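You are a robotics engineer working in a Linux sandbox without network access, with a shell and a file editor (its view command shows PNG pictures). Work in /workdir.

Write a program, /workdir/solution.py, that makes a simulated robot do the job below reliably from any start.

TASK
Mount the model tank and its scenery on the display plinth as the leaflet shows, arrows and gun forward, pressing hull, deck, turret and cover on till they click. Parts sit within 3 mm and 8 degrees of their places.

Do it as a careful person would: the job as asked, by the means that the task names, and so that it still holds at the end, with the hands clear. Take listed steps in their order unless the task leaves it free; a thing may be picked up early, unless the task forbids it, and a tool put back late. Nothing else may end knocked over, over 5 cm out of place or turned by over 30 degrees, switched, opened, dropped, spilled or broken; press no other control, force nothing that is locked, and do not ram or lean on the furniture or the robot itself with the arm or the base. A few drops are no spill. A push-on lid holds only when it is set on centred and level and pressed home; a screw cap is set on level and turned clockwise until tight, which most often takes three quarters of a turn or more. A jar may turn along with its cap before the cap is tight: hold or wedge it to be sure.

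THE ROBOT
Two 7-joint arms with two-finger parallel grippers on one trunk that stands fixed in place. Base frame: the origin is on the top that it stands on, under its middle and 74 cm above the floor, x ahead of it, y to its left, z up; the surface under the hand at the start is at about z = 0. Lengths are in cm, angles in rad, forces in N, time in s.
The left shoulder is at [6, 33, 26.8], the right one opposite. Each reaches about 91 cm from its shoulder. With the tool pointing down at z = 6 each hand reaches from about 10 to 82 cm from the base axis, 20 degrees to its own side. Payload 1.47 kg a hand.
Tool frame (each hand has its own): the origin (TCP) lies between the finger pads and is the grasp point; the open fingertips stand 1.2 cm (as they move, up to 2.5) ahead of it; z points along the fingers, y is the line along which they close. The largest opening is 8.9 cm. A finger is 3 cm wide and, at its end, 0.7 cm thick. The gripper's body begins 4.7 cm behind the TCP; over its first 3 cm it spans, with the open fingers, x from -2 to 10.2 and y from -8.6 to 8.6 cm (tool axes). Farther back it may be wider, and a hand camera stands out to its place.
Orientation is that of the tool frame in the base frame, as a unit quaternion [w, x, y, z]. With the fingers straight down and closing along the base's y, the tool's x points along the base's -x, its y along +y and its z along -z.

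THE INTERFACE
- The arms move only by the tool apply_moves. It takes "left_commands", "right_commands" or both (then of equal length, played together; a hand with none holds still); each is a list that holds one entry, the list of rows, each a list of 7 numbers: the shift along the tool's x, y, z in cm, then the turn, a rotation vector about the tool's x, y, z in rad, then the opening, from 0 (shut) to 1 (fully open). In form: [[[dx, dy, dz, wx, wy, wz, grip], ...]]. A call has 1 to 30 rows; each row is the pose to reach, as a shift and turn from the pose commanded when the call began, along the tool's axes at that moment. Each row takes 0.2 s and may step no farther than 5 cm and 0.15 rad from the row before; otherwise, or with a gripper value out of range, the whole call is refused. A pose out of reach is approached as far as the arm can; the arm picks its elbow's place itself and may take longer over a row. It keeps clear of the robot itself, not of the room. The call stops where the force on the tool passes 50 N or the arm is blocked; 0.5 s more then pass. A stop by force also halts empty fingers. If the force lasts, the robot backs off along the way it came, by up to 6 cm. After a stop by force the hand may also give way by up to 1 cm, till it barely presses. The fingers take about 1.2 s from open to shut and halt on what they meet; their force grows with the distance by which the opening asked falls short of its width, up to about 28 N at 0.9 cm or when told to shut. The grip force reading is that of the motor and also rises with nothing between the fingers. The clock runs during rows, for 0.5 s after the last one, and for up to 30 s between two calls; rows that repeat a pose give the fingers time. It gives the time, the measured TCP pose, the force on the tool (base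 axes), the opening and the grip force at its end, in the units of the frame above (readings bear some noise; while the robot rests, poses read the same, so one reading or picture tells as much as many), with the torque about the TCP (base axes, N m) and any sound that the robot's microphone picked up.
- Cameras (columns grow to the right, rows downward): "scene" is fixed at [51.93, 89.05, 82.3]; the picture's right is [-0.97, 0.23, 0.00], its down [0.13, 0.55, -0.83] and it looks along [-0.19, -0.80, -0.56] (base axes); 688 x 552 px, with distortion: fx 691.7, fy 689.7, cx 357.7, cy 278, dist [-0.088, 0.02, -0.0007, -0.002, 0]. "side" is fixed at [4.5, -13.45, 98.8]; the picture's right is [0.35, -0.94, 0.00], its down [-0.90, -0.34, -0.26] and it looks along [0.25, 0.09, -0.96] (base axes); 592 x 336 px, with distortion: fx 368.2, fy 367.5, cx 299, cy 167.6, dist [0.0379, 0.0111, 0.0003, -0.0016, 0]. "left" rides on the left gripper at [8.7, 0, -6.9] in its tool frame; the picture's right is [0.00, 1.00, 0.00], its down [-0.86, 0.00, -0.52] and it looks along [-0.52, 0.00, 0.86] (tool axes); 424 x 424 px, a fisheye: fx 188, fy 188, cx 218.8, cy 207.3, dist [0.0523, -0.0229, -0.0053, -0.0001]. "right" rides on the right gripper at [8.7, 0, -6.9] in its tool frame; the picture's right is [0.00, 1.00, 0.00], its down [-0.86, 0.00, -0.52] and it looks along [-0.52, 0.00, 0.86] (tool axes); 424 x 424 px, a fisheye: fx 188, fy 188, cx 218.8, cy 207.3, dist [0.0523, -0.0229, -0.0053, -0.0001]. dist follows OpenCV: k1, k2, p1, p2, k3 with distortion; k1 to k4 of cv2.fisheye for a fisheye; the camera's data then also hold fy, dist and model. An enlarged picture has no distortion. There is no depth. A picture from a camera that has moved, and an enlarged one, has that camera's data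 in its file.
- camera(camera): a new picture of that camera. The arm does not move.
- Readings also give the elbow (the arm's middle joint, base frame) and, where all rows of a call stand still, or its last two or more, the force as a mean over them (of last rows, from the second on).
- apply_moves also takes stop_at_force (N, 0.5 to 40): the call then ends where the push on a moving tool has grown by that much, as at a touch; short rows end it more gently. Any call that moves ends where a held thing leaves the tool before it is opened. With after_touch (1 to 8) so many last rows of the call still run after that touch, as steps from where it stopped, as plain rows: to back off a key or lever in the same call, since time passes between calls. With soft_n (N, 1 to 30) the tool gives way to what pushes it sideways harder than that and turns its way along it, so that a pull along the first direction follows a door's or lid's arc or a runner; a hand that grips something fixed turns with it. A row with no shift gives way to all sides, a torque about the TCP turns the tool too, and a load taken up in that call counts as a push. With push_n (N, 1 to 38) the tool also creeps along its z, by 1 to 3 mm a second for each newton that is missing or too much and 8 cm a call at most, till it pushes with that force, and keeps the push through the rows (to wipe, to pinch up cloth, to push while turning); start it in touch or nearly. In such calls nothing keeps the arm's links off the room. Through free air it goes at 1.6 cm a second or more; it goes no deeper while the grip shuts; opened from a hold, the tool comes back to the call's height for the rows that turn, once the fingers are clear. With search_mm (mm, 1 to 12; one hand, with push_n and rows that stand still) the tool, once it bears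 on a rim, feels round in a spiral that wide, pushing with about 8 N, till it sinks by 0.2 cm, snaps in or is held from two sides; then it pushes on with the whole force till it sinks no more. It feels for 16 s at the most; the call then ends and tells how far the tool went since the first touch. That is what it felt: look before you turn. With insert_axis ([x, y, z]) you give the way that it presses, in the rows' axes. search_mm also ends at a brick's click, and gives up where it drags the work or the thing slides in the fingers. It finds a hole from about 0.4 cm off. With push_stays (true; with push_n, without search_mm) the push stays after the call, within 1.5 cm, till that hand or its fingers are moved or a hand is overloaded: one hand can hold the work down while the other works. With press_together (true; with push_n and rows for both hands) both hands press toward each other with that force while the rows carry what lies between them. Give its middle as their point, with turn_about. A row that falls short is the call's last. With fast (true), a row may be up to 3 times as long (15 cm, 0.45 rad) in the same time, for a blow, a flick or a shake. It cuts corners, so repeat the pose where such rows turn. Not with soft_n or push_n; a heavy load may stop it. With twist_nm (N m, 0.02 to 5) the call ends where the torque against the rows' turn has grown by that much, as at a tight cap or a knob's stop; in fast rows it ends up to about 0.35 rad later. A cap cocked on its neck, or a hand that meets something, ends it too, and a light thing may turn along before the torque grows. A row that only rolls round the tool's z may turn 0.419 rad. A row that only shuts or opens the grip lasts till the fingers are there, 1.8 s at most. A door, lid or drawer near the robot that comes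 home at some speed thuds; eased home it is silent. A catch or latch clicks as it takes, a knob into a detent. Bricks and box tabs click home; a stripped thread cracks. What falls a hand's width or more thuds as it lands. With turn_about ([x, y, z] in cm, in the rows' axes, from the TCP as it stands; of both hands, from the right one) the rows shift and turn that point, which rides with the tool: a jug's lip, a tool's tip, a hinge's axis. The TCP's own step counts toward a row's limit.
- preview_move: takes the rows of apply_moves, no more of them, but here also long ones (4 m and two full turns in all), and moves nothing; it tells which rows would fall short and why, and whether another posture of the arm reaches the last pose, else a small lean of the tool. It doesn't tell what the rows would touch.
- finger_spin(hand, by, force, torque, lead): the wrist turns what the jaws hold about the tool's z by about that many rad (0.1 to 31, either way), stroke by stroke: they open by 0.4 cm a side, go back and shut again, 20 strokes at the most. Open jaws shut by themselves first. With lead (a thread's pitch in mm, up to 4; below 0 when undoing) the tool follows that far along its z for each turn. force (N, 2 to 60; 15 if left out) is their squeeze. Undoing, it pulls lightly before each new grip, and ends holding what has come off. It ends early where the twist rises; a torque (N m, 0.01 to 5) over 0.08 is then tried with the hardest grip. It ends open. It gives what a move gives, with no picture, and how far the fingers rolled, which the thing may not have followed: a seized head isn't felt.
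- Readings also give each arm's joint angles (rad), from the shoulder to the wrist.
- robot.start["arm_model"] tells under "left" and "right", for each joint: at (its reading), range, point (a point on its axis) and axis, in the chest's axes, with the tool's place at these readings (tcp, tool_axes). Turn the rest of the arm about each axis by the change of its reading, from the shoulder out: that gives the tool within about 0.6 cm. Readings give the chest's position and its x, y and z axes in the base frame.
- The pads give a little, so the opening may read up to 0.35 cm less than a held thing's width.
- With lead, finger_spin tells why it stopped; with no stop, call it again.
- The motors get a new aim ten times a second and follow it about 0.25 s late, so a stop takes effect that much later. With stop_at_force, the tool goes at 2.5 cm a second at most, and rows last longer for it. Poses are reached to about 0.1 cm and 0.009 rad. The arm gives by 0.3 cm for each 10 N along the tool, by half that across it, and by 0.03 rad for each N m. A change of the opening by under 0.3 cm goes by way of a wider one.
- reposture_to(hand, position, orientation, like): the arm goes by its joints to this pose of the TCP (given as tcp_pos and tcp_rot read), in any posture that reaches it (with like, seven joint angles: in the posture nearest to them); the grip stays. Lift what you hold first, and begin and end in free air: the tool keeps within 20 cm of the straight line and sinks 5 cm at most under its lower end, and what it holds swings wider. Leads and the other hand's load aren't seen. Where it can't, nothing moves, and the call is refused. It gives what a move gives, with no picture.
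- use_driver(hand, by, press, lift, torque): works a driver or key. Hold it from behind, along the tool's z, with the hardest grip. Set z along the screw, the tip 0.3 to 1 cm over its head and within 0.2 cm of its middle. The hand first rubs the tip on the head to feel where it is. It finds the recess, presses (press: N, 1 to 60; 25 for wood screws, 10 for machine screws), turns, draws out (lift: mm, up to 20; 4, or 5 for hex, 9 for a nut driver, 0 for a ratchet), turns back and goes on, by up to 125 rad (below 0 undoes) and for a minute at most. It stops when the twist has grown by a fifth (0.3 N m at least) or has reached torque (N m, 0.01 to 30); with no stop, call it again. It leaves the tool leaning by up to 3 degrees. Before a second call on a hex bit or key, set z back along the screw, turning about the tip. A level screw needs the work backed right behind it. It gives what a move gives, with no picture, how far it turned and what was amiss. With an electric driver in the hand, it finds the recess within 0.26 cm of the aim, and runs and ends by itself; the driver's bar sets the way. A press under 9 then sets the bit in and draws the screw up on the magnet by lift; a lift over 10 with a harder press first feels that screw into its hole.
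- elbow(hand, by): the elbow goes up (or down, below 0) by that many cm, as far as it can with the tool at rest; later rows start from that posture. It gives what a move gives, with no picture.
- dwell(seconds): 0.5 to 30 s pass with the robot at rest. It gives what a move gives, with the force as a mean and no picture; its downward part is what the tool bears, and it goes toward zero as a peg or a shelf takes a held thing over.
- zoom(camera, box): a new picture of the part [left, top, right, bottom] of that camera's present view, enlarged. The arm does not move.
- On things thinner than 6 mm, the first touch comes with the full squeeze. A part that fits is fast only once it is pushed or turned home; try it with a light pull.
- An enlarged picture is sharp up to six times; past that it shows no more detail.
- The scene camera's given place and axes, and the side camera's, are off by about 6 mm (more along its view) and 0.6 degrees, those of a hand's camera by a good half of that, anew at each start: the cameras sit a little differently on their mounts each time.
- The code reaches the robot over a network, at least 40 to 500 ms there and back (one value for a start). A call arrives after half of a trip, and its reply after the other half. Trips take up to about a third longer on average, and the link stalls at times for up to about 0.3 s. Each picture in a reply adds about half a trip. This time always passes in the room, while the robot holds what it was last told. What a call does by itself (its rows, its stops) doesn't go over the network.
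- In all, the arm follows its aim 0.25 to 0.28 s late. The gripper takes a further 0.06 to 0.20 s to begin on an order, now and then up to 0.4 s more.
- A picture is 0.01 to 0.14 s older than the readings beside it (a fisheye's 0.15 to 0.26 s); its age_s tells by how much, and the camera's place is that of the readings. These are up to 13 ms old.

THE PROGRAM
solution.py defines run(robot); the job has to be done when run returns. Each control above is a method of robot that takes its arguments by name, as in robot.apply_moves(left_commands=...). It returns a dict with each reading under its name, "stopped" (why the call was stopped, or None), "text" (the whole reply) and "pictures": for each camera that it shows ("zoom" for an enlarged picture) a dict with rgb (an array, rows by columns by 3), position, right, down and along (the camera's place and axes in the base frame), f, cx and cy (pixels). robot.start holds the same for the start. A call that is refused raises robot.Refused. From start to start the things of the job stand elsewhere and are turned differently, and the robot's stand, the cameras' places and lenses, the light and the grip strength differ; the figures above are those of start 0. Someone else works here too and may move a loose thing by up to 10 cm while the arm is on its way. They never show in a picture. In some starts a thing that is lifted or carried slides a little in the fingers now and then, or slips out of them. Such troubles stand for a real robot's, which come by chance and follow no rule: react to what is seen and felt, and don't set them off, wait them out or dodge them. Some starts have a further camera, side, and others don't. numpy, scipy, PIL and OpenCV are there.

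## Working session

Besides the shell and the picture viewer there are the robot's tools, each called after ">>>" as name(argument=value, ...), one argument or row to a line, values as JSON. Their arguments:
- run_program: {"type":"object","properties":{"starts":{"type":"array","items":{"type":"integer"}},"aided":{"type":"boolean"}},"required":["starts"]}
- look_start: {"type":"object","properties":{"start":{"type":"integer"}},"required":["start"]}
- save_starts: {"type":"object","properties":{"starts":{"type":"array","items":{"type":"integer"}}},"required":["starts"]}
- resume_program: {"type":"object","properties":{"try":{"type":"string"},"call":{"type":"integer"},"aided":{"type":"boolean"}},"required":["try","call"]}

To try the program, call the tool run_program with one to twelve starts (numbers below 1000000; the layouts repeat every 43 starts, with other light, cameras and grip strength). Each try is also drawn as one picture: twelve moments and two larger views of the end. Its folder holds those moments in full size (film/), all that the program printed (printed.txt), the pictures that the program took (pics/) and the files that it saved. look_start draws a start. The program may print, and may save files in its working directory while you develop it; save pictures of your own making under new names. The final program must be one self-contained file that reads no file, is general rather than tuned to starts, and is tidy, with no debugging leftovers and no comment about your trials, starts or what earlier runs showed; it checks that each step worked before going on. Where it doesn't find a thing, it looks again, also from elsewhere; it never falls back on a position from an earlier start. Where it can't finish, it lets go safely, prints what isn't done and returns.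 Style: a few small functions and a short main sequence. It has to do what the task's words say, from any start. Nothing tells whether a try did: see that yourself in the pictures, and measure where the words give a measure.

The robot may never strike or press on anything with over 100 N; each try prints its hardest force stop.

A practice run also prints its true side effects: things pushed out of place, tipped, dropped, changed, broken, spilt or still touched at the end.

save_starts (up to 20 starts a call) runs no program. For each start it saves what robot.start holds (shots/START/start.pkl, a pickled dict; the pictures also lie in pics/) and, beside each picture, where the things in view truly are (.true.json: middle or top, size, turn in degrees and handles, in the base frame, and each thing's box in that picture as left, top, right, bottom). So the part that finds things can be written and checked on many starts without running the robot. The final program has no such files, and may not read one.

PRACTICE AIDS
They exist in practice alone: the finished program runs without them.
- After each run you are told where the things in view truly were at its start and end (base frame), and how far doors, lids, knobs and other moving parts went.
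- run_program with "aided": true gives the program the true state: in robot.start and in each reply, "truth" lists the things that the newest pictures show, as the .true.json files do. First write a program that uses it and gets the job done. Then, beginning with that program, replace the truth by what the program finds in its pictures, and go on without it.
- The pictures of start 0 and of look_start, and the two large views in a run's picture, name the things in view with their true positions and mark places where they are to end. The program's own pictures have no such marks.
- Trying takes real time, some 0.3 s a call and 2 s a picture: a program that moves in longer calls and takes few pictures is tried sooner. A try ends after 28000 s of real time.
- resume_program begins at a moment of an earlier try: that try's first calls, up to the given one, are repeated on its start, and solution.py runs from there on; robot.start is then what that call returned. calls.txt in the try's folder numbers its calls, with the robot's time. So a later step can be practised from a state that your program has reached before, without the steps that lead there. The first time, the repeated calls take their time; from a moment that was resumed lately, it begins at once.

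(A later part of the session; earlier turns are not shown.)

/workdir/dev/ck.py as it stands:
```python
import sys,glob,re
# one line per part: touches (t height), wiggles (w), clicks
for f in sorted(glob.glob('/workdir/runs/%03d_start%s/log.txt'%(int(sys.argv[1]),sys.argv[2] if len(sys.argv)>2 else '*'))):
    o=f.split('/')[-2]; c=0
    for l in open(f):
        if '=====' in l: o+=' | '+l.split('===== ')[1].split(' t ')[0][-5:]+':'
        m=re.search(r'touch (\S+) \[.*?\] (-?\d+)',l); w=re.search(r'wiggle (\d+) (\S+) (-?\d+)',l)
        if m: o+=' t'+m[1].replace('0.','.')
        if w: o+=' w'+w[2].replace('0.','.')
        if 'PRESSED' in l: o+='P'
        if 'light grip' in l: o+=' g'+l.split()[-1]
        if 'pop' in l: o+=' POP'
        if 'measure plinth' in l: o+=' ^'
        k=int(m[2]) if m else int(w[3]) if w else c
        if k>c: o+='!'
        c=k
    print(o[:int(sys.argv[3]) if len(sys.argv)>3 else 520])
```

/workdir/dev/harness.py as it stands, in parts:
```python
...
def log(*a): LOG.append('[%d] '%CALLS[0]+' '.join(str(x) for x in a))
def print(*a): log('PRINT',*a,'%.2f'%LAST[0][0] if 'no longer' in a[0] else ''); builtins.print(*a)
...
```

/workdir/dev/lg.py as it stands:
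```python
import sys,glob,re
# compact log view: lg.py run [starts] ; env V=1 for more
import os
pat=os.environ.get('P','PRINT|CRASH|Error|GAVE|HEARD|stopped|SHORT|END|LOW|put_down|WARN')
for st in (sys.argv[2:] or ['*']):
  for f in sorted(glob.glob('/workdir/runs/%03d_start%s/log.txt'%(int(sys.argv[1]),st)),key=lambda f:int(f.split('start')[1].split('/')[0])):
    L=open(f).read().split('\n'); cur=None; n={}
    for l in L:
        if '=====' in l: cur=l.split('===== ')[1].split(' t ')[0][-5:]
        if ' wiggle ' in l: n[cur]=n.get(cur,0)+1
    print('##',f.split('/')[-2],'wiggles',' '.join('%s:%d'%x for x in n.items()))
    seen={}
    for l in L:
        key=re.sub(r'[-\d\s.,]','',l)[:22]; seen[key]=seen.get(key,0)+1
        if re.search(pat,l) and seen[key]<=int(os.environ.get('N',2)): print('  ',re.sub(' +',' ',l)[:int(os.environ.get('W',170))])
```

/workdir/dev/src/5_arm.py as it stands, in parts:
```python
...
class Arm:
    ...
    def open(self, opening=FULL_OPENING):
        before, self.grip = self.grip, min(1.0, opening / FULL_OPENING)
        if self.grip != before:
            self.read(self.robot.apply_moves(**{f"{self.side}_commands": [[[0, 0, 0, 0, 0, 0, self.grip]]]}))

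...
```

>>> run_program(
  starts=[101,110,184,185,189,191,193,196,197,207,208,214],
  aided=true,
)

```text
start 101: the program ran to its end; ended at 561 s after 290 calls; force stops 0; side effects: none; picture: runs/051_start101/film.png
truly, at the start (base frame, cm): display plinth middle [27.2, -30.2, 1.2], turned -136.0 degrees; miniature brick wall middle [54.3, -64.5, 1.2], turned -58.0 degrees; name plate middle [24.5, -42.6, 1.0], turned 156.0 degrees; miniature fir tree middle [45.7, -41.6, 2.1], turned 162.0 degrees; miniature oil drums middle [39.9, -44.5, 0.9], turned -159.0 degrees; tracked lower hull middle [11.5, -46.6, 0.9], turned 29.0 degrees; model deck middle [38.7, -59.6, 0.5], turned -166.0 degrees; model turret middle [9.5, -63.5, 0.7], turned 9.0 degrees; clear display cover middle [34.0, -11.6, 2.9], turned -163.0 degrees; toy tank carton middle [67.0, -0.9, 15.0], turned -92.0 degrees; toy tank carton middle [67.0, -0.5, 5.0], turned -89.0 degrees; commander figure middle [45.0, 16.0, 1.7], turned -90.0 degrees; turret roof middle [36.5, 15.1, 0.8], turned -84.0 degrees; display case leaflet middle [62.5, -36.9, 13.3], turned -89.0 degrees; toy turret middle [27.0, 15.1, 1.0], turned -95.0 degrees
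truly, at the end (base frame, cm): display plinth middle [27.4, -30.4, 1.2], turned -136.0 degrees; miniature brick wall middle [33.7, -26.5, 2.5], turned 44.0 degrees; name plate middle [31.0, -24.2, 2.3], turned -135.0 degrees; miniature fir tree middle [22.5, -36.9, 3.4], turned 14.0 degrees; miniature oil drums middle [20.8, -35.0, 2.2], turned 44.0 degrees; tracked lower hull middle [26.8, -30.9, 2.7], turned -135.0 degrees; model deck middle [26.8, -30.9, 3.8], turned -135.0 degrees; model turret middle [29.0, -28.8, 4.6], turned -136.0 degrees; clear display cover middle [27.4, -30.4, 3.9], turned -136.0 degrees; toy tank leaflet middle [63.9, 35.5, 13.3], turned -90.0 degrees
All parts are mounted.

start 110: the program ran to its end; ended at 726 s after 370 calls; force stops 0; side effects: none; picture: runs/051_start110/film.png
truly, at the start (base frame, cm): display plinth middle [24.6, -22.4, 1.2], turned -91.0 degrees; miniature brick wall middle [34.5, -18.7, 1.2], turned -164.0 degrees; name plate middle [37.2, -6.9, 1.0], turned -59.0 degrees; miniature fir tree middle [32.3, -12.1, 2.1], turned 15.0 degrees; miniature oil drums middle [14.1, 20.9, 0.9], turned 62.0 degrees; tracked lower hull middle [0.2, -17.2, 0.9], turned 148.0 degrees; model deck middle [12.3, -21.7, 0.5], turned -85.0 degrees; model turret middle [43.1, -33.2, 0.7], turned 35.0 degrees; clear display cover middle [27.8, 13.7, 2.9], turned 87.0 degrees; display case leaflet middle [54.0, -5.4, 13.3], turned -89.0 degrees; toy tank carton middle [57.0, 29.1, 15.0], turned -92.0 degrees; toy tank carton middle [57.0, 29.5, 5.0], turned -89.0 degrees
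truly, at the end (base frame, cm): display plinth middle [24.7, -22.4, 1.2], turned -92.0 degrees; miniature brick wall middle [26.6, -15.3, 2.5], turned -92.0 degrees; name plate middle [23.1, -15.5, 2.3], turned -92.0 degrees; miniature fir tree middle [25.7, -30.6, 3.4], turned 36.0 degrees; miniature oil drums middle [23.1, -30.4, 2.2], turned -92.0 degrees; tracked lower hull middle [24.6, -23.3, 2.7], turned -92.0 degrees; model deck middle [24.6, -23.2, 3.8], turned -92.0 degrees; model turret middle [24.7, -20.2, 4.6], turned -92.0 degrees; clear display cover middle [24.7, -22.4, 3.9], turned 88.0 degrees; toy tank carton middle [57.0, 29.1, 15.0], turned -92.0 degrees; toy tank leaflet middle [53.9, 65.5, 13.3], turned -90.0 degrees
Setback: the left arm fell short.
Setback: the right arm fell short.
Setback: the fingers met something on their way down to the turret.
All parts are mounted.

start 184: the program ran to its end; ended at 533 s after 264 calls; force stops 0; side effects: none; picture: runs/051_start184/film.png
truly, at the start (base frame, cm): display plinth middle [32.5, -25.9, 1.2], turned -89.0 degrees; miniature brick wall middle [48.7, -28.1, 1.2], turned -174.0 degrees; name plate middle [39.3, -43.4, 1.0], turned -60.0 degrees; miniature fir tree middle [21.1, -18.3, 2.1], turned 36.0 degrees; miniature oil drums middle [24.0, 2.6, 0.9], turned 52.0 degrees; tracked lower hull middle [16.6, -46.6, 0.9], turned 23.0 degrees; model deck middle [43.2, -35.0, 0.5], turned 158.0 degrees; model turret middle [29.6, -42.3, 0.7], turned 163.0 degrees; clear display cover middle [35.1, -8.5, 2.9], turned 3.0 degrees; toy tank carton middle [67.0, 9.1, 15.0], turned -92.0 degrees; display case leaflet middle [63.6, -30.5, 13.3], turned -92.0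 degrees; toy tank carton middle [67.0, 9.5, 5.0], turned -89.0 degrees; commander figure middle [45.0, 26.0, 1.7], turned -90.0 degrees; turret roof middle [36.5, 25.1, 0.8], turned -84.0 degrees
truly, at the end (base frame, cm): display plinth middle [32.7, -25.9, 1.2], turned -89.0 degrees; miniature brick wall middle [34.1, -18.7, 2.5], turned -88.0 degrees; name plate middle [30.7, -19.1, 2.3], turned 92.0 degrees; miniature fir tree middle [34.1, -34.0, 3.4], turned 17.0 degrees; miniature oil drums middle [31.5, -34.0, 2.2], turned -88.0 degrees; tracked lower hull middle [32.7, -26.8, 2.7], turned -89.0 degrees; model deck middle [32.7, -26.7, 3.8], turned -88.0 degrees; model turret middle [32.7, -23.7, 4.6], turned -91.0 degrees; clear display cover middle [32.7, -25.9, 3.9], turned 91.0 degrees; toy tank leaflet middle [63.9, 45.5, 13.3], turned -90.0 degrees
All parts are mounted.

start 185: the program ran to its end; ended at 675 s after 335 calls; force stops 0; side effects: none; picture: runs/051_start185/film.png
truly, at the start (base frame, cm): display plinth middle [18.8, 2.3, 1.2], turned 165.0 degrees; miniature brick wall middle [42.8, -32.5, 1.2], turned -100.0 degrees; name plate middle [43.2, -3.8, 1.0], turned -153.0 degrees; miniature fir tree middle [25.7, -7.1, 2.1], turned 33.0 degrees; miniature oil drums middle [27.7, 17.6, 0.9], turned 142.0 degrees; tracked lower hull middle [6.1, -23.7, 0.9], turned -16.0 degrees; model deck middle [27.3, -24.2, 0.5], turned -89.0 degrees; model turret middle [30.1, -13.6, 0.7], turned -19.0 degrees; clear display cover middle [38.2, 12.8, 2.9], turned -89.0 degrees; toy tank carton middle [62.0, 29.1, 15.0], turned -92.0 degrees; display case leaflet middle [58.6, -6.3, 13.3], turned -87.0 degrees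; toy tank carton middle [62.0, 29.5, 5.0], turned -89.0 degrees; commander figure middle [40.0, 46.0, 1.7], turned -90.0 degrees; turret roof middle [31.5, 45.1, 0.8], turned -84.0 degrees; toy turret middle [22.0, 45.1, 1.0], turned -95.0 degrees
truly, at the end (base frame, cm): display plinth middle [19.2, 2.0, 1.2], turned 167.0 degrees; miniature brick wall middle [25.8, -1.3, 2.5], turned 167.0 degrees; name plate middle [26.3, 2.1, 2.3], turned -13.0 degrees; miniature fir tree middle [11.0, 2.6, 3.4], turned 46.0 degrees; miniature oil drums middle [11.7, 5.1, 2.2], turned 167.0 degrees; tracked lower hull middle [18.4, 2.2, 2.7], turned 166.0 degrees; model deck middle [18.4, 2.2, 3.8], turned 167.0 degrees; model turret middle [21.4, 1.5, 4.6], turned 167.0 degrees; clear display cover middle [19.2, 2.0, 3.9], turned 167.0 degrees; toy tank carton middle [62.0, 29.1, 15.0], turned -92.0 degrees; toy tank leaflet middle [58.9, 65.5, 13.3], turned -90.0 degrees; commander figure middle [40.0, 46.0, 1.7], turned -90.0 degrees
All parts are mounted.

start 189: the program ran to its end; ended at 581 s after 298 calls; force stops 0; side effects: none; picture: runs/051_start189/film.png
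truly, at the start (base frame, cm): display plinth middle [30.7, -21.1, 1.2], turned -179.0 degrees; miniature brick wall middle [38.4, -37.8, 1.2], turned 155.0 degrees; name plate middle [38.5, -44.6, 1.0], turned -63.0 degrees; miniature fir tree middle [31.2, -29.0, 2.1], turned 117.0 degrees; miniature oil drums middle [48.8, -24.3, 0.9], turned -75.0 degrees; tracked lower hull middle [28.6, -50.3, 0.9], turned -67.0 degrees; model deck middle [48.2, -51.9, 0.5], turned 37.0 degrees; model turret middle [15.1, -46.9, 0.7], turned 44.0 degrees; clear display cover middle [31.2, -1.2, 2.9], turned -15.0 degrees; toy tank carton middle [67.0, 9.1, 15.0], turned -92.0 degrees; display case leaflet middle [64.7, -26.8, 13.3], turned -90.0 degrees; toy tank carton middle [67.0, 9.5, 5.0], turned -89.0 degrees; turret roof middle [36.5, 25.1, 0.8], turned -84.0 degrees; commander figure middle [45.0, 26.0, 1.7], turned -90.0 degrees; toy turret middle [27.0, 25.1, 1.0], turned -95.0 degrees
truly, at the end (base frame, cm): display plinth middle [31.3, -21.2, 1.2], turned 180.0 degrees; miniature brick wall middle [38.4, -22.9, 2.5], turned 180.0 degrees; name plate middle [38.1, -19.4, 2.3], turned 0.0 degrees; miniature fir tree middle [23.2, -22.5, 3.4], turned -162.0 degrees; miniature oil drums middle [23.3, -19.9, 2.2], turned 0.0 degrees; tracked lower hull middle [30.4, -21.2, 2.7], turned 180.0 degrees; model deck middle [30.5, -21.2, 3.8], turned 180.0 degrees; model turret middle [33.5, -21.0, 4.6], turned -175.0 degrees; clear display cover middle [31.3, -21.2, 3.9], turned 0.0 degrees; toy tank leaflet middle [63.9, 45.5, 13.3], turned -90.0 degrees
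Setback: the deck did not show at the expected place.
All parts are mounted.

start 191: the program ran to its end; ended at 896 s after 452 calls; force stops 0; side effects: none; picture: runs/051_start191/film.png
truly, at the start (base frame, cm): display plinth middle [27.6, -37.1, 1.2], turned 6.0 degrees; miniature brick wall middle [49.4, -64.9, 1.2], turned -64.0 degrees; name plate middle [42.8, -21.0, 1.0], turned -51.0 degrees; miniature fir tree middle [48.8, -39.9, 2.1], turned -156.0 degrees; miniature oil drums middle [44.2, -63.3, 0.9], turned 57.0 degrees; tracked lower hull middle [24.1, -49.2, 0.9], turned -33.0 degrees; model deck middle [17.1, -62.8, 0.5], turned -6.0 degrees; model turret middle [34.2, -71.2, 0.7], turned -32.0 degrees; clear display cover middle [19.1, -17.5, 2.9], turned -135.0 degrees; toy tank carton middle [67.0, -10.9, 15.0], turned -92.0 degrees; commander figure middle [45.0, 6.0, 1.7], turned -90.0 degrees; turret roof middle [36.5, 5.1, 0.8], turned -84.0 degrees; toy tank carton middle [67.0, -10.5, 5.0], turned -89.0 degrees; toy turret middle [27.0, 5.1, 1.0], turned -95.0 degrees; toy tank leaflet middle [63.9, 25.5, 13.3], turned -90.0 degrees; toy tank chassis middle [28.5, 22.5, 3.0], turned -90.0 degrees
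truly, at the end (base frame, cm): display plinth middle [26.8, -37.6, 1.2], turned 6.0 degrees; miniature brick wall middle [19.5, -36.8, 2.5], turned 6.0 degrees; name plate middle [20.2, -40.2, 2.3], turned -174.0 degrees; miniature fir tree middle [34.7, -35.5, 3.4], turned 43.0 degrees; miniature oil drums middle [34.9, -38.1, 2.2], turned -174.0 degrees; tracked lower hull middle [27.6, -37.6, 2.7], turned 6.0 degrees; model deck middle [27.6, -37.6, 3.8], turned 6.0 degrees; model turret middle [24.6, -37.9, 4.6], turned 6.0 degrees; clear display cover middle [26.8, -37.6, 3.9], turned -174.0 degrees
Setback: the right arm fell short.
Setback: it found no way there; nothing moved.
Setback: the wall slipped out of the fingers.
Setback: the hull did not go into its seat.
All parts are mounted.

start 193: the program ran to its end; ended at 1159 s after 489 calls; force stops 0; side effects: none; picture: runs/051_start193/film.png
truly, at the start (base frame, cm): display plinth middle [21.9, -31.7, 1.2], turned 79.0 degrees; miniature brick wall middle [43.1, -44.8, 1.2], turned -57.0 degrees; name plate middle [24.3, -52.6, 1.0], turned -169.0 degrees; miniature fir tree middle [42.7, -13.2, 2.1], turned 115.0 degrees; miniature oil drums middle [49.2, -47.8, 0.9], turned -155.0 degrees; tracked lower hull middle [12.9, -50.8, 0.9], turned 57.0 degrees; model deck middle [36.4, -33.1, 0.5], turned 79.0 degrees; model turret middle [32.4, -48.3, 0.7], turned -85.0 degrees; clear display cover middle [33.4, -9.0, 2.9], turned -89.0 degrees; toy tank carton middle [67.0, 9.1, 15.0], turned -92.0 degrees; toy tank carton middle [67.0, 9.5, 5.0], turned -89.0 degrees; display case leaflet middle [63.6, -26.8, 13.3], turned -89.0 degrees; commander figure middle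 [45.0, 26.0, 1.7], turned -90.0 degrees; turret roof middle [36.5, 25.1, 0.8], turned -84.0 degrees
truly, at the end (base frame, cm): display plinth middle [21.9, -31.8, 1.2], turned 79.0 degrees; miniature brick wall middle [18.9, -38.5, 2.5], turned 79.0 degrees; name plate middle [22.4, -38.9, 2.3], turned 79.0 degrees; miniature fir tree middle [22.1, -23.6, 3.4], turned -63.0 degrees; miniature oil drums middle [24.6, -24.1, 2.2], turned 79.0 degrees; tracked lower hull middle [22.1, -30.9, 2.7], turned 80.0 degrees; model deck middle [22.1, -31.0, 3.8], turned 80.0 degrees; model turret middle [21.5, -34.0, 4.6], turned 79.0 degrees; clear display cover middle [21.9, -31.8, 3.9], turned -101.0 degrees; toy tank leaflet middle [63.9, 45.5, 13.3], turned -90.0 degrees
Setback: the right arm fell short.
Setback: the drums slipped out of the fingers.
Setback: the drums did not show at the expected place.
Setback: the right arm fell short.
Setback: the right arm fell short.
All parts are mounted.

start 196: the program ran to its end; ended at 703 s after 331 calls; force stops 0; side effects: none; picture: runs/051_start196/film.png
truly, at the start (base frame, cm): display plinth middle [24.5, -22.4, 1.2], turned -91.0 degrees; miniature brick wall middle [34.5, -18.7, 1.2], turned -164.0 degrees; name plate middle [37.2, -6.9, 1.0], turned -59.0 degrees; miniature fir tree middle [32.3, -12.1, 2.1], turned 15.0 degrees; miniature oil drums middle [14.1, 20.9, 0.9], turned 62.0 degrees; tracked lower hull middle [0.2, -17.2, 0.9], turned 148.0 degrees; model deck middle [12.3, -21.7, 0.5], turned -85.0 degrees; model turret middle [43.1, -33.2, 0.7], turned 35.0 degrees; clear display cover middle [27.8, 13.7, 2.9], turned 87.0 degrees; display case leaflet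 middle [54.0, -5.5, 13.3], turned -89.0 degrees; toy tank carton middle [57.0, 29.1, 15.0], turned -92.0 degrees; toy tank carton middle [57.0, 29.5, 5.0], turned -89.0 degrees
truly, at the end (base frame, cm): display plinth middle [24.8, -22.6, 1.2], turned -92.0 degrees; miniature brick wall middle [26.7, -15.4, 2.5], turned -92.0 degrees; name plate middle [23.2, -15.6, 2.3], turned -92.0 degrees; miniature fir tree middle [25.9, -30.7, 3.4], turned -15.0 degrees; miniature oil drums middle [23.3, -30.5, 2.2], turned -92.0 degrees; tracked lower hull middle [24.8, -23.4, 2.7], turned -92.0 degrees; model deck middle [24.8, -23.4, 3.8], turned -92.0 degrees; model turret middle [24.9, -20.3, 4.6], turned -92.0 degrees; clear display cover middle [24.8, -22.6, 3.9], turned 88.0 degrees; toy tank carton middle [57.0, 29.1, 15.0], turned -92.0 degrees; toy tank leaflet middle [53.9, 65.5, 13.3], turned -90.0 degrees
Setback: the left arm fell short.
Setback: the fingers met something on their way down to the turret.
All parts are mounted.

start 197: the program ran to its end; ended at 718 s after 292 calls; force stops 0; side effects: none; picture: runs/051_start197/film.png
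truly, at the start (base frame, cm): display plinth middle [15.1, -17.3, 1.2], turned 7.0 degrees; miniature brick wall middle [24.5, -26.6, 1.2], turned 10.0 degrees; name plate middle [48.0, -11.0, 1.0], turned -144.0 degrees; miniature fir tree middle [32.2, -7.3, 2.1], turned 132.0 degrees; miniature oil drums middle [39.9, -14.9, 0.9], turned 174.0 degrees; tracked lower hull middle [20.8, -39.7, 0.9], turned -136.0 degrees; model deck middle [43.9, -24.0, 0.5], turned -38.0 degrees; model turret middle [39.4, -36.2, 0.7], turned 68.0 degrees; clear display cover middle [35.5, 2.8, 2.9], turned -172.0 degrees; display case leaflet middle [63.5, -15.1, 13.3], turned -90.0 degrees; toy tank carton middle [67.0, 19.1, 15.0], turned -92.0 degrees; toy tank carton middle [67.0, 19.5, 5.0], turned -89.0 degrees
truly, at the end (base frame, cm): display plinth middle [15.9, -17.3, 1.2], turned 7.0 degrees; miniature brick wall middle [8.5, -16.6, 2.5], turned 7.0 degrees; name plate middle [9.3, -20.0, 2.3], turned 7.0 degrees; miniature fir tree middle [23.7, -15.0, 3.4], turned -165.0 degrees; miniature oil drums middle [24.0, -17.6, 2.2], turned 7.0 degrees; tracked lower hull middle [16.7, -17.2, 2.7], turned 7.0 degrees; model deck middle [16.6, -17.2, 3.8], turned 7.0 degrees; model turret middle [13.6, -17.7, 4.6], turned 8.0 degrees; clear display cover middle [15.9, -17.3, 3.9], turned -173.0 degrees; toy tank leaflet middle [63.9, 55.5, 13.3], turned -90.0 degrees
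All parts are mounted.

start 207: the program ran to its end; ended at 696 s after 354 calls; force stops 0; side effects: none; picture: runs/051_start207/film.png
truly, at the start (base frame, cm): display plinth middle [20.7, -25.8, 1.2], turned -63.0 degrees; miniature brick wall middle [41.8, -28.7, 1.2], turned -161.0 degrees; name plate middle [46.1, -48.1, 1.0], turned 100.0 degrees; miniature fir tree middle [49.2, -17.8, 2.1], turned -51.0 degrees; miniature oil drums middle [33.3, -30.2, 0.9], turned -153.0 degrees; tracked lower hull middle [17.3, -45.8, 0.9], turned 108.0 degrees; model deck middle [31.2, -49.9, 0.5], turned 77.0 degrees; model turret middle [13.5, -55.3, 0.7], turned 2.0 degrees; clear display cover middle [33.6, -6.9, 2.9], turned -92.0 degrees; toy tank carton middle [67.0, 9.1, 15.0], turned -92.0 degrees; display case leaflet middle [63.9, -27.5, 13.3], turned -90.0 degrees; toy tank carton middle [67.0, 9.5, 5.0], turned -89.0 degrees; turret roof middle [36.5, 25.1, 0.8], turned -84.0 degrees
truly, at the end (base frame, cm): display plinth middle [20.8, -26.5, 1.2], turned -64.0 degrees; miniature brick wall middle [19.2, -19.3, 2.5], turned 116.0 degrees; name plate middle [16.2, -21.1, 2.3], turned -64.0 degrees; miniature fir tree middle [25.6, -33.2, 3.4], turned -174.0 degrees; miniature oil drums middle [23.2, -34.3, 2.2], turned 116.0 degrees; tracked lower hull middle [21.2, -27.3, 2.7], turned -64.0 degrees; model deck middle [21.2, -27.2, 3.8], turned -64.0 degrees; model turret middle [19.9, -24.5, 4.6], turned -65.0 degrees; clear display cover middle [20.8, -26.5, 3.9], turned 116.0 degrees; toy tank leaflet middle [63.9, 45.5, 13.3], turned -90.0 degrees
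Setback: the cover did not show at the expected place.
All parts are mounted.

start 208: the program ran to its end; ended at 695 s after 343 calls; force stops 0; side effects: none; picture: runs/051_start208/film.png
truly, at the start (base frame, cm): display plinth middle [17.4, -2.4, 1.2], turned 16.0 degrees; miniature brick wall middle [30.4, -11.3, 1.2], turned 7.0 degrees; name plate middle [40.4, -5.5, 1.0], turned -154.0 degrees; miniature fir tree middle [34.4, -2.1, 2.1], turned -141.0 degrees; miniature oil drums middle [33.7, -16.1, 0.9], turned -86.0 degrees; tracked lower hull middle [20.9, -31.5, 0.9], turned -79.0 degrees; model deck middle [28.1, -20.5, 0.5], turned -92.0 degrees; model turret middle [45.0, -14.6, 0.7], turned 106.0 degrees; clear display cover middle [39.8, 19.3, 2.9], turned -57.0 degrees; display case leaflet middle [64.2, -8.5, 13.3], turned -90.0 degrees; toy tank carton middle [67.0, 29.1, 15.0], turned -92.0 degrees; toy tank carton middle [67.0, 29.5, 5.0], turned -89.0 degrees
truly, at the end (base frame, cm): display plinth middle [17.7, -2.3, 1.2], turned 16.0 degrees; miniature brick wall middle [10.3, -2.8, 2.5], turned 16.0 degrees; name plate middle [11.6, -6.0, 2.3], turned 16.0 degrees; miniature fir tree middle [25.1, 1.2, 3.4], turned -80.0 degrees; miniature oil drums middle [25.7, -1.3, 2.2], turned -164.0 degrees; tracked lower hull middle [18.5, -2.1, 2.7], turned 17.0 degrees; model deck middle [18.5, -2.1, 3.8], turned 17.0 degrees; model turret middle [15.5, -3.0, 4.6], turned 17.0 degrees; clear display cover middle [17.7, -2.3, 3.9], turned -164.0 degrees; toy tank carton middle [67.0, 29.1, 15.0], turned -92.0 degrees; commander figure middle [45.0, 46.0, 1.7], turned -90.0 degrees
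All parts are mounted.

start 214: the program ran to its end; ended at 598 s after 317 calls; force stops 0; side effects: none; picture: runs/051_start214/film.png
truly, at the start (base frame, cm): display plinth middle [28.1, -47.6, 1.2], turned -92.0 degrees; miniature brick wall middle [20.1, -36.8, 1.2], turned 104.0 degrees; name plate middle [49.7, -57.3, 1.0], turned -38.0 degrees; miniature fir tree middle [36.1, -47.3, 2.1], turned -91.0 degrees; miniature oil drums middle [36.4, -51.9, 0.9], turned -115.0 degrees; tracked lower hull middle [8.3, -63.7, 0.9], turned 125.0 degrees; model deck middle [19.5, -53.8, 0.5], turned -71.0 degrees; model turret middle [42.6, -66.2, 0.7], turned -86.0 degrees; clear display cover middle [41.9, -24.4, 2.9], turned -94.0 degrees; toy tank carton middle [67.0, -10.9, 15.0], turned -92.0 degrees; commander figure middle [45.0, 6.0, 1.7], turned -90.0 degrees; toy tank carton middle [67.0, -10.5, 5.0], turned -89.0 degrees; turret roof middle [36.5, 5.1, 0.8], turned -84.0 degrees; toy turret middle [27.0, 5.1, 1.0], turned -95.0 degrees; toy tank leaflet middle [63.9, 25.5, 13.3], turned -90.0 degrees; toy tank chassis middle [28.5, 22.5, 3.0], turned -90.0 degrees
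truly, at the end (base frame, cm): display plinth middle [28.2, -47.8, 1.2], turned -92.0 degrees; miniature brick wall middle [30.1, -40.6, 2.5], turned 88.0 degrees; name plate middle [26.6, -40.8, 2.3], turned -92.0 degrees; miniature fir tree middle [29.2, -55.9, 3.4], turned -99.0 degrees; miniature oil drums middle [26.6, -55.7, 2.2], turned 88.0 degrees; tracked lower hull middle [28.1, -48.6, 2.7], turned -92.0 degrees; model deck middle [28.1, -48.6, 3.8], turned -92.0 degrees; model turret middle [28.2, -45.5, 4.6], turned -92.0 degrees; clear display cover middle [28.2, -47.8, 3.9], turned 88.0 degrees
Setback: the drums slipped out of the fingers.
Setback: the hull did not show at the expected place.
All parts are mounted.
```

```bash
cd /workdir/dev; P='PRINT|CRASH|Error|GAVE|HEARD|SHORT|END|untangled|leant' N=3 W=130 python3 lg.py 51
```

```text
## 051_start101 wiggles wall:1 plate:1 drums:1 tree:1 hull:1 deck:1 cover:1
   [147] WARN untangled right
   [271] PRINT All parts are mounted. 
   [271] END real 553 cpu 39 pics 69
## 051_start110 wiggles wall:1 drums:1 tree:1 hull:1 cover:1
   [148] left [ 23.08 -30.2 19.75] F [0.3, -0.2, 0.7] w 1.57 None ['SHORT']
   [148] PRINT Setback: the left arm fell short. 
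   [152] WARN untangled left
   [181] right [ 25.8 -30.61 5.98] F [-0.6, 0.6, -0.5] w 1.95 None ['SHORT']
   [181] PRINT Setback: the right arm fell short. 
   [184] WARN untangled right
   [284] PRINT Setback: the fingers met something on their way down to the turret. 
   [348] PRINT All parts are mounted. 
   [348] END real 652 cpu 45 pics 98
## 051_start184 wiggles plate:1 drums:1 tree:1 hull:1 cover:1
   [250] PRINT All parts are mounted. 
   [250] END real 512 cpu 37 pics 66
## 051_start185 wiggles wall:1 plate:1 drums:4 tree:1
   [202] WARN untangled left
   [308] PRINT All parts are mounted. 
   [308] END real 645 cpu 41 pics 77
## 051_start189 wiggles wall:1 plate:1 drums:1 tree:1 hull:1 cover:1
   [194] PRINT Setback: the deck did not show at the expected place. 
   [235] WARN untangled right
   [280] PRINT All parts are mounted. 
   [280] END real 553 cpu 39 pics 76
## 051_start191 wiggles wall:2 plate:1 drums:1 tree:1 hull:8 deck:1 urret:1 cover:1
   [107] right [ 20.41 -36.06 5.19] F [-0.6, 0.8, -0.4] w 0.66 None ['SHORT']
   [108] right [ 20.41 -36.06 5.19] F [0.2, -0.9, 0.2] w 0.66 None ['SHORT']
   [108] PRINT Setback: the right arm fell short. 
   [110] PRINT Setback: it found no way there; nothing moved. 
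   [136] PRINT Setback: the wall slipped out of the fingers. 
   [321] PRINT Setback: the hull did not go into its seat. 
   [433] PRINT All parts are mounted. 
   [433] END real 815 cpu 54 pics 103
## 051_start193 wiggles wall:1 plate:1 drums:1 tree:2 hull:1 deck:1 urret:1
   [141] right [ 24.55 -24.4 4.48] F [1.4, 0.3, 2.7] w 0.84 None ['SHORT']
   [141] PRINT Setback: the right arm fell short. 
   [142] PRINT Setback: the drums slipped out of the fingers. 
   [147] WARN untangled right
   [187] PRINT Setback: the drums did not show at the expected place. 
   [219] right [ 24.1 -24.24 5.83] F [0.0, 0.2, -1.0] w 0.85 None ['SHORT']
   [219] PRINT Setback: the right arm fell short. 
   [222] WARN untangled right
   [316] WARN untangled right
   [320] right [ 13.09 -50.7 8.68] F [0.1, 0.1, 0.2] w 5.62 None ['SHORT']
   [320] PRINT Setback: the right arm fell short. 
   [453] PRINT All parts are mounted. 
   [453] END real 932 cpu 73 pics 119
## 051_start196 wiggles wall:1 plate:1 drums:1 tree:1 hull:1
   [148] left [ 22.9 -30.55 19.27] F [0.0, 0.2, 0.8] w 1.61 None ['SHORT']
   [148] PRINT Setback: the left arm fell short. 
   [152] WARN untangled left
   [248] PRINT Setback: the fingers met something on their way down to the turret. 
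   [310] PRINT All parts are mounted. 
   [310] END real 630 cpu 42 pics 88
## 051_start197 wiggles wall:1 drums:1 hull:2 urret:1 cover:2
   [277] PRINT All parts are mounted. 
   [277] END real 666 cpu 39 pics 71
## 051_start207 wiggles plate:1 drums:1 urret:2 cover:6
   [129] right [ 22.86 -33.43 5.09] F [0.5, -0.3, -0.3] w 0.84 None ['SHORT']
   [252] PRINT Setback: the cover did not show at the expected place. 
   [339] PRINT All parts are mounted. 
   [339] END real 665 cpu 42 pics 78
## 051_start208 wiggles wall:1 plate:1 drums:1 tree:1 hull:1
   [184] WARN untangled right
   [186] WARN untangled right
   [291] PRINT All parts are mounted. 
   [291] END real 634 cpu 40 pics 76
## 051_start214 wiggles wall:1 plate:2 drums:1
   [122] PRINT Setback: the drums slipped out of the fingers. 
   [196] PRINT Setback: the hull did not show at the expected place. 
   [301] PRINT All parts are mounted. 
   [301] END real 580 cpu 46 pics 86
```

```bash
cd /workdir/dev; cp -r src src_051; cat rg.sh; for s in 189 184; do sed -n '/===== turret/,$p' ../runs/051_start$s/log.txt | cut -c1-170; done
```

```text
#!/bin/bash
# rg.sh run start from to
awk -F'[][]' -v a=$3 -v b=$4 '$2>=a && $2<=b' /workdir/runs/$(printf %03d $1)_start$2/log.txt | grep -v " now " | sed 's/  */ /g; s/np.float64//' | cut -c1-${W:-170}
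[232] ===== turret t 482.4
[233] preview right  row 6, 7, 8, 9, 10, 11, 12 (row 6: the arm would meet the robot's body; short by 
[233] preview right  row 6, 7, 8, 9, 10, 11, 12 (row 6: the arm would meet the robot's body; short by 
[233] preview right  row 9, 10 (row 9: the arm would meet the robot's body; short by 7.1 cm and 0.0 ra
[235] WARN untangled right
[235] choose 9 ('right', [17.5, -44.77, 3.34, -2.36, -0.52], [30.5, -21.3, 7.24, 0.0, -0.52], np.float64(5.8))
[238] measure turret 0.90 fit moved 0.03 ('err', [-0.09, -0.02, 0.0, -0.46])
[241] measure turret 0.86 fit moved 0.07 ('err', [-0.02, -0.04, 0.0, -0.5])
[245] MOVED model turret [15.1, -46.8, 0.7] 43.0 -> [15.2, -46.9, 1.6] 43.0 0
[246] picked w 3.5 12.0 2.88
[247] SLID turret [ 0.09 -0.06 -0.02 16.  ] hand tilt -0.25 z 10.8 tilt 16
[248] measure plinth 0.63 fit moved 0.08 ('err', [-0.0, 0.02, 0.0, 0.1])
[249] SLID turret [ -0.08   0.01  -0.05 -16.  ] hand tilt -0.52 z 10.6 tilt 0
[251] MOVED model turret [33.4, -21.0, 6.0] 180.0 -> [33.3, -21.0, 4.7] -176.0 0
[252]    touch 0.50 [-0.5, 0.3, -1.1] 3 ('off', [-0.04, -0.05, 0.0, 5.0], 'tilt', 0)
[256] DONE turret ('off', [-0.04, -0.05, 0.0, 5.0], 'tilt', 0)
[256] ===== cover t 531.4
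[257] choose 9 ('right', [31.75, -1.25, 5.12, -0.26, 0.0], [31.1, -21.22, 6.12, 0.0, 0.0], np.float64(0.2))
[259] measure cover 0.59 fit moved 0.42 ('err', [0.37, -0.03, 0.0, 179.72])
[262] measure cover 0.60 fit moved 0.10 ('err', [-0.18, 0.04, 0.0, 179.75])
[266] MOVED clear display cover [31.2, -1.2, 2.9] -15.0 -> [31.2, -1.2, 3.6] -15.0 0
[267] picked w 5.78 14.9 5.16
[269] measure plinth 0.62 fit moved 0.02 ('err', [0.02, 0.01, 0.0, -0.05])
[272] light grip 5.6
[273] MOVED clear display cover [31.0, -21.1, 5.8] 0.0 -> [31.1, -21.1, 4.7] 0.0 0
[273]    touch 0.68 [-0.3, 0.2, 0.4] 3 ('off', [0.0, -0.1, 0.7, -180.0], 'tilt', 0)
[274] MOVED clear display cover [31.1, -21.1, 4.7] 0.0 -> [31.3, -21.2, 4.1] 0.0 1
[274]    wiggle 18 0.14 3
[275] MOVED clear display cover [31.3, -21.2, 4.1] 0.0 -> [31.3, -21.2, 3.9] 0.0 0
[275]    touch -0.10 [0.6, -0.7, -1.3] 4 ('off', [0.0, 0.0, 0.0, -180.0], 'tilt', 0)
[279] DONE cover ('off', [0.0, 0.0, 0.0, -180.0], 'tilt', 0)
[280] PRINT All parts are mounted. 
[280] END real 553 cpu 39 pics 76
[205] ===== turret t 440.4
[206] choose 9 ('right', [27.0, -41.76, 2.92, -0.26, 0.0], [32.61, -26.76, 6.82, 1.6, 0.0], np.float64(1.1))
[208] measure turret 0.91 fit moved 0.14 ('err', [-0.07, 0.03, 0.0, -0.09])
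[211] measure turret 0.83 fit moved 0.01 ('err', [-0.06, 0.04, 0.0, -0.06])
[215] MOVED model turret [29.6, -42.3, 0.7] 163.0 -> [29.7, -42.2, 1.5] 163.0 0
[216] picked w 3.45 28.0 2.83
[218] measure plinth 0.63 fit moved 0.05 ('err', [0.07, -0.0, 0.0, 0.41])
[221] MOVED model turret [32.6, -23.9, 5.9] -89.0 -> [32.7, -23.8, 4.7] -92.0 0
[222]    touch 0.72 [-0.9, 0.6, 0.7] 3 ('off', [-0.03, 0.04, 0.0, -2.0], 'tilt', 0)
[226] DONE turret ('off', [-0.03, 0.04, 0.0, -2.0], 'tilt', 0)
[226] ===== cover t 479.3
[227] choose 9 ('right', [35.5, -8.7, 5.12, 0.09, 0.0], [32.6, -26.17, 6.12, 1.6, 0.0], np.float64(0.2))
[229] measure cover 0.61 fit moved 0.29 ('err', [0.22, -0.17, 0.0, 0.15])
[232] measure cover 0.59 fit moved 0.11 ('err', [-0.09, 0.03, 0.0, 0.02])
[234] MOVED clear display cover [35.1, -8.5, 2.9] 3.0 -> [35.2, -8.3, 2.9] 3.0 0
[236] MOVED clear display cover [35.2, -8.3, 2.9] 3.0 -> [35.1, -8.3, 3.6] 3.0 0
[237] picked w 5.81 27.4 5.19
[239] measure plinth 0.67 fit moved 0.03 ('err', [0.06, -0.03, 0.0, 0.28])
[242] light grip 4.5
[243] MOVED clear display cover [32.6, -26.0, 5.6] 92.0 -> [32.6, -25.9, 4.3] 92.0 2
[243]    touch 0.37 [-0.3, 0.1, 1.0] 3 ('off', [-0.2, 0.0, 0.0, -179.0], 'tilt', 2)
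[244] MOVED display plinth [32.6, -26.1, 1.2] -89.0 -> [32.7, -25.9, 1.2] -89.0 0
[244] MOVED clear display cover [32.6, -25.9, 4.3] 92.0 -> [32.6, -25.9, 3.9] 91.0 0
[244]    wiggle 18 -0.09 4
[248] DONE cover ('off', [-0.0, 0.0, 0.0, 180.0], 'tilt', 0)
[250] PRINT All parts are mounted. 
[250] END real 512 cpu 37 pics 66
```

```bash
cd /workdir/dev; grep -h "DONE turret" ../runs/0[45]*/log.txt | grep -o "off', \[.*\]" | awk -F'[][,]' '{print $6}' | sort -n | tr '\n' ' '; echo; ./rg.sh 51 191 85 140 | cut -c1-190
```

```text
 -2.0  -2.0  -1.0  -1.0  -1.0  -1.0  -1.0  -0.0  -0.0  -0.0  -0.0  -0.0  -0.0  -0.0  -0.0  -0.0  -0.0  -0.0  -0.0  -0.0  -0.0  -0.0  0.0  0.0  0.0  0.0  0.0  0.0  0.0  0.0  0.0  0.0  0.0  0.0  0.0  0.0  0.0  0.0  0.0  0.0  0.0  0.0  1.0  1.0  1.0  1.0  1.0  1.0  1.0  5.0  5.0 
[87] calibrated right [ 0.331 0.24 0.394 0.003 -0. -0.004] ('err', [-0.04, 0.09, 0.0, 0.0])
[88] choose 9 ('right', [49.28, -64.76, 3.48, -1.13, -0.21], [19.93, -35.75, 4.78, 0.09, -0.21], (3.1))
[90] measure wall 0.86 fit moved 0.09 ('err', [-0.11, 0.0, 0.0, -179.76])
[93] measure wall 0.84 fit moved 0.05 ('err', [-0.15, 0.03, 0.0, -179.44])
[97] MOVED miniature brick wall [49.4, -64.9, 1.2] -63.0 -> [49.5, -65.0, 2.1] -63.0 0
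[98] picked w 0.69 7.3 0.43
[100] measure plinth 0.91 fit moved 0.08 ('err', [0.03, 0.09, 0.0, -0.1])
[104] touch 0.49 [-0.7, -0.2, 0.0] 0 ('off', [0.32, -0.17, 0.5, -0.0], 'tilt', 0)
[106] touch 0.49 [0.0, -0.7, 0.2] 0 ('off', [0.24, 0.04, 0.5, -0.0], 'tilt', 0)
[107] right [ 20.41 -36.06 5.19] F [-0.6, 0.8, -0.4] w 0.66 None ['SHORT']
[107] wiggle 18 0.49 0
[108] right [ 20.41 -36.06 5.19] F [0.2, -0.9, 0.2] w 0.66 None ['SHORT']
[108] PRINT Setback: the right arm fell short. 
[110] PRINT Setback: it found no way there; nothing moved. 
[115] touch -0.01 [-0.3, 0.2, -0.7] 0 ('off', [26.08, -31.54, -1.3, -70.0], 'tilt', 0)
[117] put_down [ 49.36 -64.76 0. 116.56 0. 0. ] ([49.5, -64.8, 1.2], -64.0, 0, [0.0, 2.3])
[125] inspect wall [ 48. -65.] 0.92 ('err', [-0.02, -0.06, 0.0, 179.0])
[126] choose 9 ('right', [49.43, -64.81, 3.6, 2.01, -0.38], [20.29, -36.05, 4.9, 0.1, -0.38], (5.5))
[128] measure wall 0.87 fit moved 0.04 ('err', [0.04, -0.04, 0.0, -179.41])
[131] measure wall 0.84 fit moved 0.02 ('err', [0.11, -0.06, 0.0, -179.23])
[133] MOVED miniature brick wall [49.5, -64.8, 1.2] -64.0 -> [49.3, -64.9, 1.2] -64.0 0
[135] MOVED miniature brick wall [49.3, -64.9, 1.2] -64.0 -> [49.4, -64.8, 2.0] -64.0 0
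[136] right [ 49.64 -64.95 10.99] F [-0.7, -0.9, -0.4] w 0.3 stopped in row 7 (right hand): the held thing left the tool; the comma 
[136] PRINT Setback: the wall slipped out of the fingers. 
```

```bash
cd /workdir/dev; cat > lgp.py <<'EOF'
import sys,glob,re,collections
R=collections.defaultdict(list)
for r in sys.argv[1:]:
  for f in sorted(glob.glob('/workdir/runs/%03d_start*/log.txt'%int(r))):
    cur=None;g=None;first=False
    for l in open(f):
        if '=====' in l: cur=l.split('===== ')[1].split(' t ')[0]
        if 'picked' in l: w=l.split()[3:5]; g=None; first=True
        if 'light grip' in l: g=l.split()[-1]
        if ' touch ' in l and first and cur in('hull','deck','turret','cover'):
            m=re.search(r"'off', \[(.*?)\]",l); first=False
            if m and abs(float(m[1].split(',')[0]))<1: R[cur].append('%s/%s>%s'%(*w,g or 'FELL'))
for k,v in R.items(): print(k,' '.join(v))
EOF
python3 lgp.py 47 50 51; python3 ck.py 51 | sed 's/| wall.*| hull/ hull/'
```

```text
hull 4.09/16.9>7.0 4.08/14.8>3.9 4.09/27.3>5.6 4.08/14.2>5.4 4.07/15.0>3.1 4.1/14.8>4.6 4.09/11.6>3.2 4.06/17.3>4.1 4.08/15.2>FELL 4.09/14.7>5.4 4.08/17.2>4.2 4.08/26.0>6.3 4.09/16.9>7.0 4.09/17.5>4.7 4.08/26.8>4.6 4.11/14.0>3.4 4.1/16.5>4.1 4.04/17.2>6.3 4.11/14.8>3.6 4.08/27.9>6.3 4.08/24.4>5.7 4.07/14.9>3.3 4.06/20.8>4.8 4.13/13.0>3.4 4.13/16.3>4.4 4.06/27.2>6.9 4.08/14.8>3.5 4.05/28.2>7.2 4.08/27.1>6.1 4.07/17.0>6.3
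deck 3.96/27.6>5.3 3.95/17.0>5.8 3.95/28.5>6.9 3.96/14.0>4.8 3.96/16.9>6.3 3.96/14.8>3.4 3.96/13.1>4.8 4.0/17.4>3.6 3.95/24.0>5.6 3.93/17.3>6.3 3.97/26.9>6.8 3.94/27.6>6.3 3.97/17.1>5.7 3.95/27.2>6.7 3.96/14.3>3.6 3.94/16.6>3.3 3.96/17.6>6.5 3.97/14.1>3.3 3.97/27.0>6.0 3.97/23.3>6.0 3.95/15.1>5.3 3.96/20.7>4.8 3.97/16.3>3.3 3.98/17.5>4.1 3.97/14.4>3.3 3.92/27.1>7.4 3.94/27.7>6.4 3.98/17.7>4.2
turret 3.45/17.0>4.8 3.44/13.8>3.5 3.45/28.0>4.9 3.51/14.1>FELL 3.42/13.9>5.8 3.44/15.0>3.9 3.43/14.4>4.2 3.46/11.6>2.4 3.44/17.8>4.5 3.45/15.2>3.9 3.49/14.3>FELL 3.45/14.6>4.2 3.45/17.5>FELL 3.42/17.2>6.4 3.41/17.1>4.4 3.43/28.0>4.9 3.43/23.0>4.0 3.45/16.7>4.4 3.44/17.2>4.6 3.45/14.0>3.1 3.45/28.0>FELL 3.43/24.2>6.2 3.5/12.0>FELL 3.48/12.8>3.2 3.46/14.0>3.5 3.43/28.0>5.1 3.45/14.9>3.8 3.44/27.8>4.3 3.45/27.9>FELL 3.43/16.7>3.9
cover 5.77/27.7>7.0 5.81/14.6>3.6 5.79/27.6>7.1 5.79/13.9>5.0 5.79/14.8>5.0 5.78/16.7>6.7 5.8/14.3>FELL 5.75/16.9>FELL 5.78/13.4>5.0 5.86/17.4>3.9 5.82/15.1>3.6 5.8/17.8>4.3 5.81/17.5>4.2 5.8/27.5>4.8 5.8/22.8>3.7 5.82/16.2>3.8 5.81/17.4>4.3 5.82/13.8>3.3 5.81/27.4>4.5 5.81/23.4>4.5 5.78/14.9>5.6 5.84/12.5>3.5 5.84/17.0>3.5 5.81/27.1>4.7 5.8/14.2>3.4 5.8/27.6>4.6 5.81/26.9>4.4 5.82/17.6>4.3
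051_start101  hull: ^ ^ g6.3 t.15 w.00! | deck: ^ g6.5 t.19 w-.08! | urret: ^ g4.6 t-.04! | cover: ^ g4.3 t.10 w-.11!
051_start110  hull: ^ ^ g3.6 t.08 w-.21! | deck: ^ g3.3 t-.01! | urret: ^ ^ g3.1 t-.00! | cover: ^ g3.3 t.41 w.11 t-.00!
051_start184  hull: ^ ^ g6.3 t.13 w-.02! | deck: ^ g6.0 t.01! | urret: ^ t.72! | cover: ^ g4.5 t.37 w-.09!
051_start185  hull: ^ t.45 ^ g5.7 t-.02! | deck: ^ g6.0 t-.01! | urret: ^ g6.2 t-.06! | cover: ^ g4.5 t-.03!
051_start189  hull: ^ ^ g3.3 t.11 w-.18! | deck: ^ ^ g5.3 t.01! | urret: ^ t.50! | cover: ^ g5.6 t.68 w.14 t-.10!
051_start191  hull: ^ ^ g4.8 t.18 w.17 t.16 w.13 t.13 t.32P g21.6 ^ g3.5 t.11 w.09 t.08 w.06 t.05 t.28P g21.1 ^ g2.7 t.83 w.79 t.56 w.46 t.37 t.30P g21.2 t.18 ^ ^ g3.4 t.15 w.12 t.11 w-.52! | deck: ^ g4.8 t.29 w-.01! | urret: ^ g3.2 t.29 w.06! | cover: ^ g3.5 t.57 w.04 t-.08!
051_start193  hull: ^ ^ t.03 ^ g4.4 t.15 w-.03! | deck: ^ g3.3 t.11 w-.10! | urret: ^ g3.5 t.38 w.25 t-.03! | cover: ^ g3.5 t-.02!
051_start196  hull: ^ ^ g6.9 t.06 w-.11! | deck: ^ g4.1 t-.01! | urret: ^ ^ g5.1 t-.02! | cover: ^ g4.7 t-.11!
051_start197  hull: ^ t.00 ^ g3.5 t.50 w.46 t.34 w-.14! | deck: ^ g3.3 t.00! | urret: ^ g3.8 t.26 w-.04! | cover: ^ g3.4 t.39 w.28 t.00 w-.48!
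051_start207  hull: ^ ^ g7.2 t.47! | deck: ^ g7.4 t.21! | urret: ^ g4.3 t.40 w.41 t.38 w.35 t.35 t.61P g28.1 ^ t.56! | cover: ^ ^ g4.6 t.71 w.43 t.42 w.37 t.35 t.63P g27.2 ^ g4.6 t.99 w.68 t.15 w.02 t-.00 t.66P g26.9 ^ g7.1 t.09 w.09 t.08 w-.28 t-.24 t.19!P
051_start208  hull: ^ t.67 ^ g6.1 t.10 w-.10! | deck: ^ g6.4 t.02! | urret: ^ t.24! | cover: ^ g4.4 t-.02!
051_start214  hull: ^ ^ ^ ^ g6.3 t-.02! | deck: ^ g4.2 t.02! | urret: ^ g3.9 t-.03! | cover: ^ g4.3 t.25!
```

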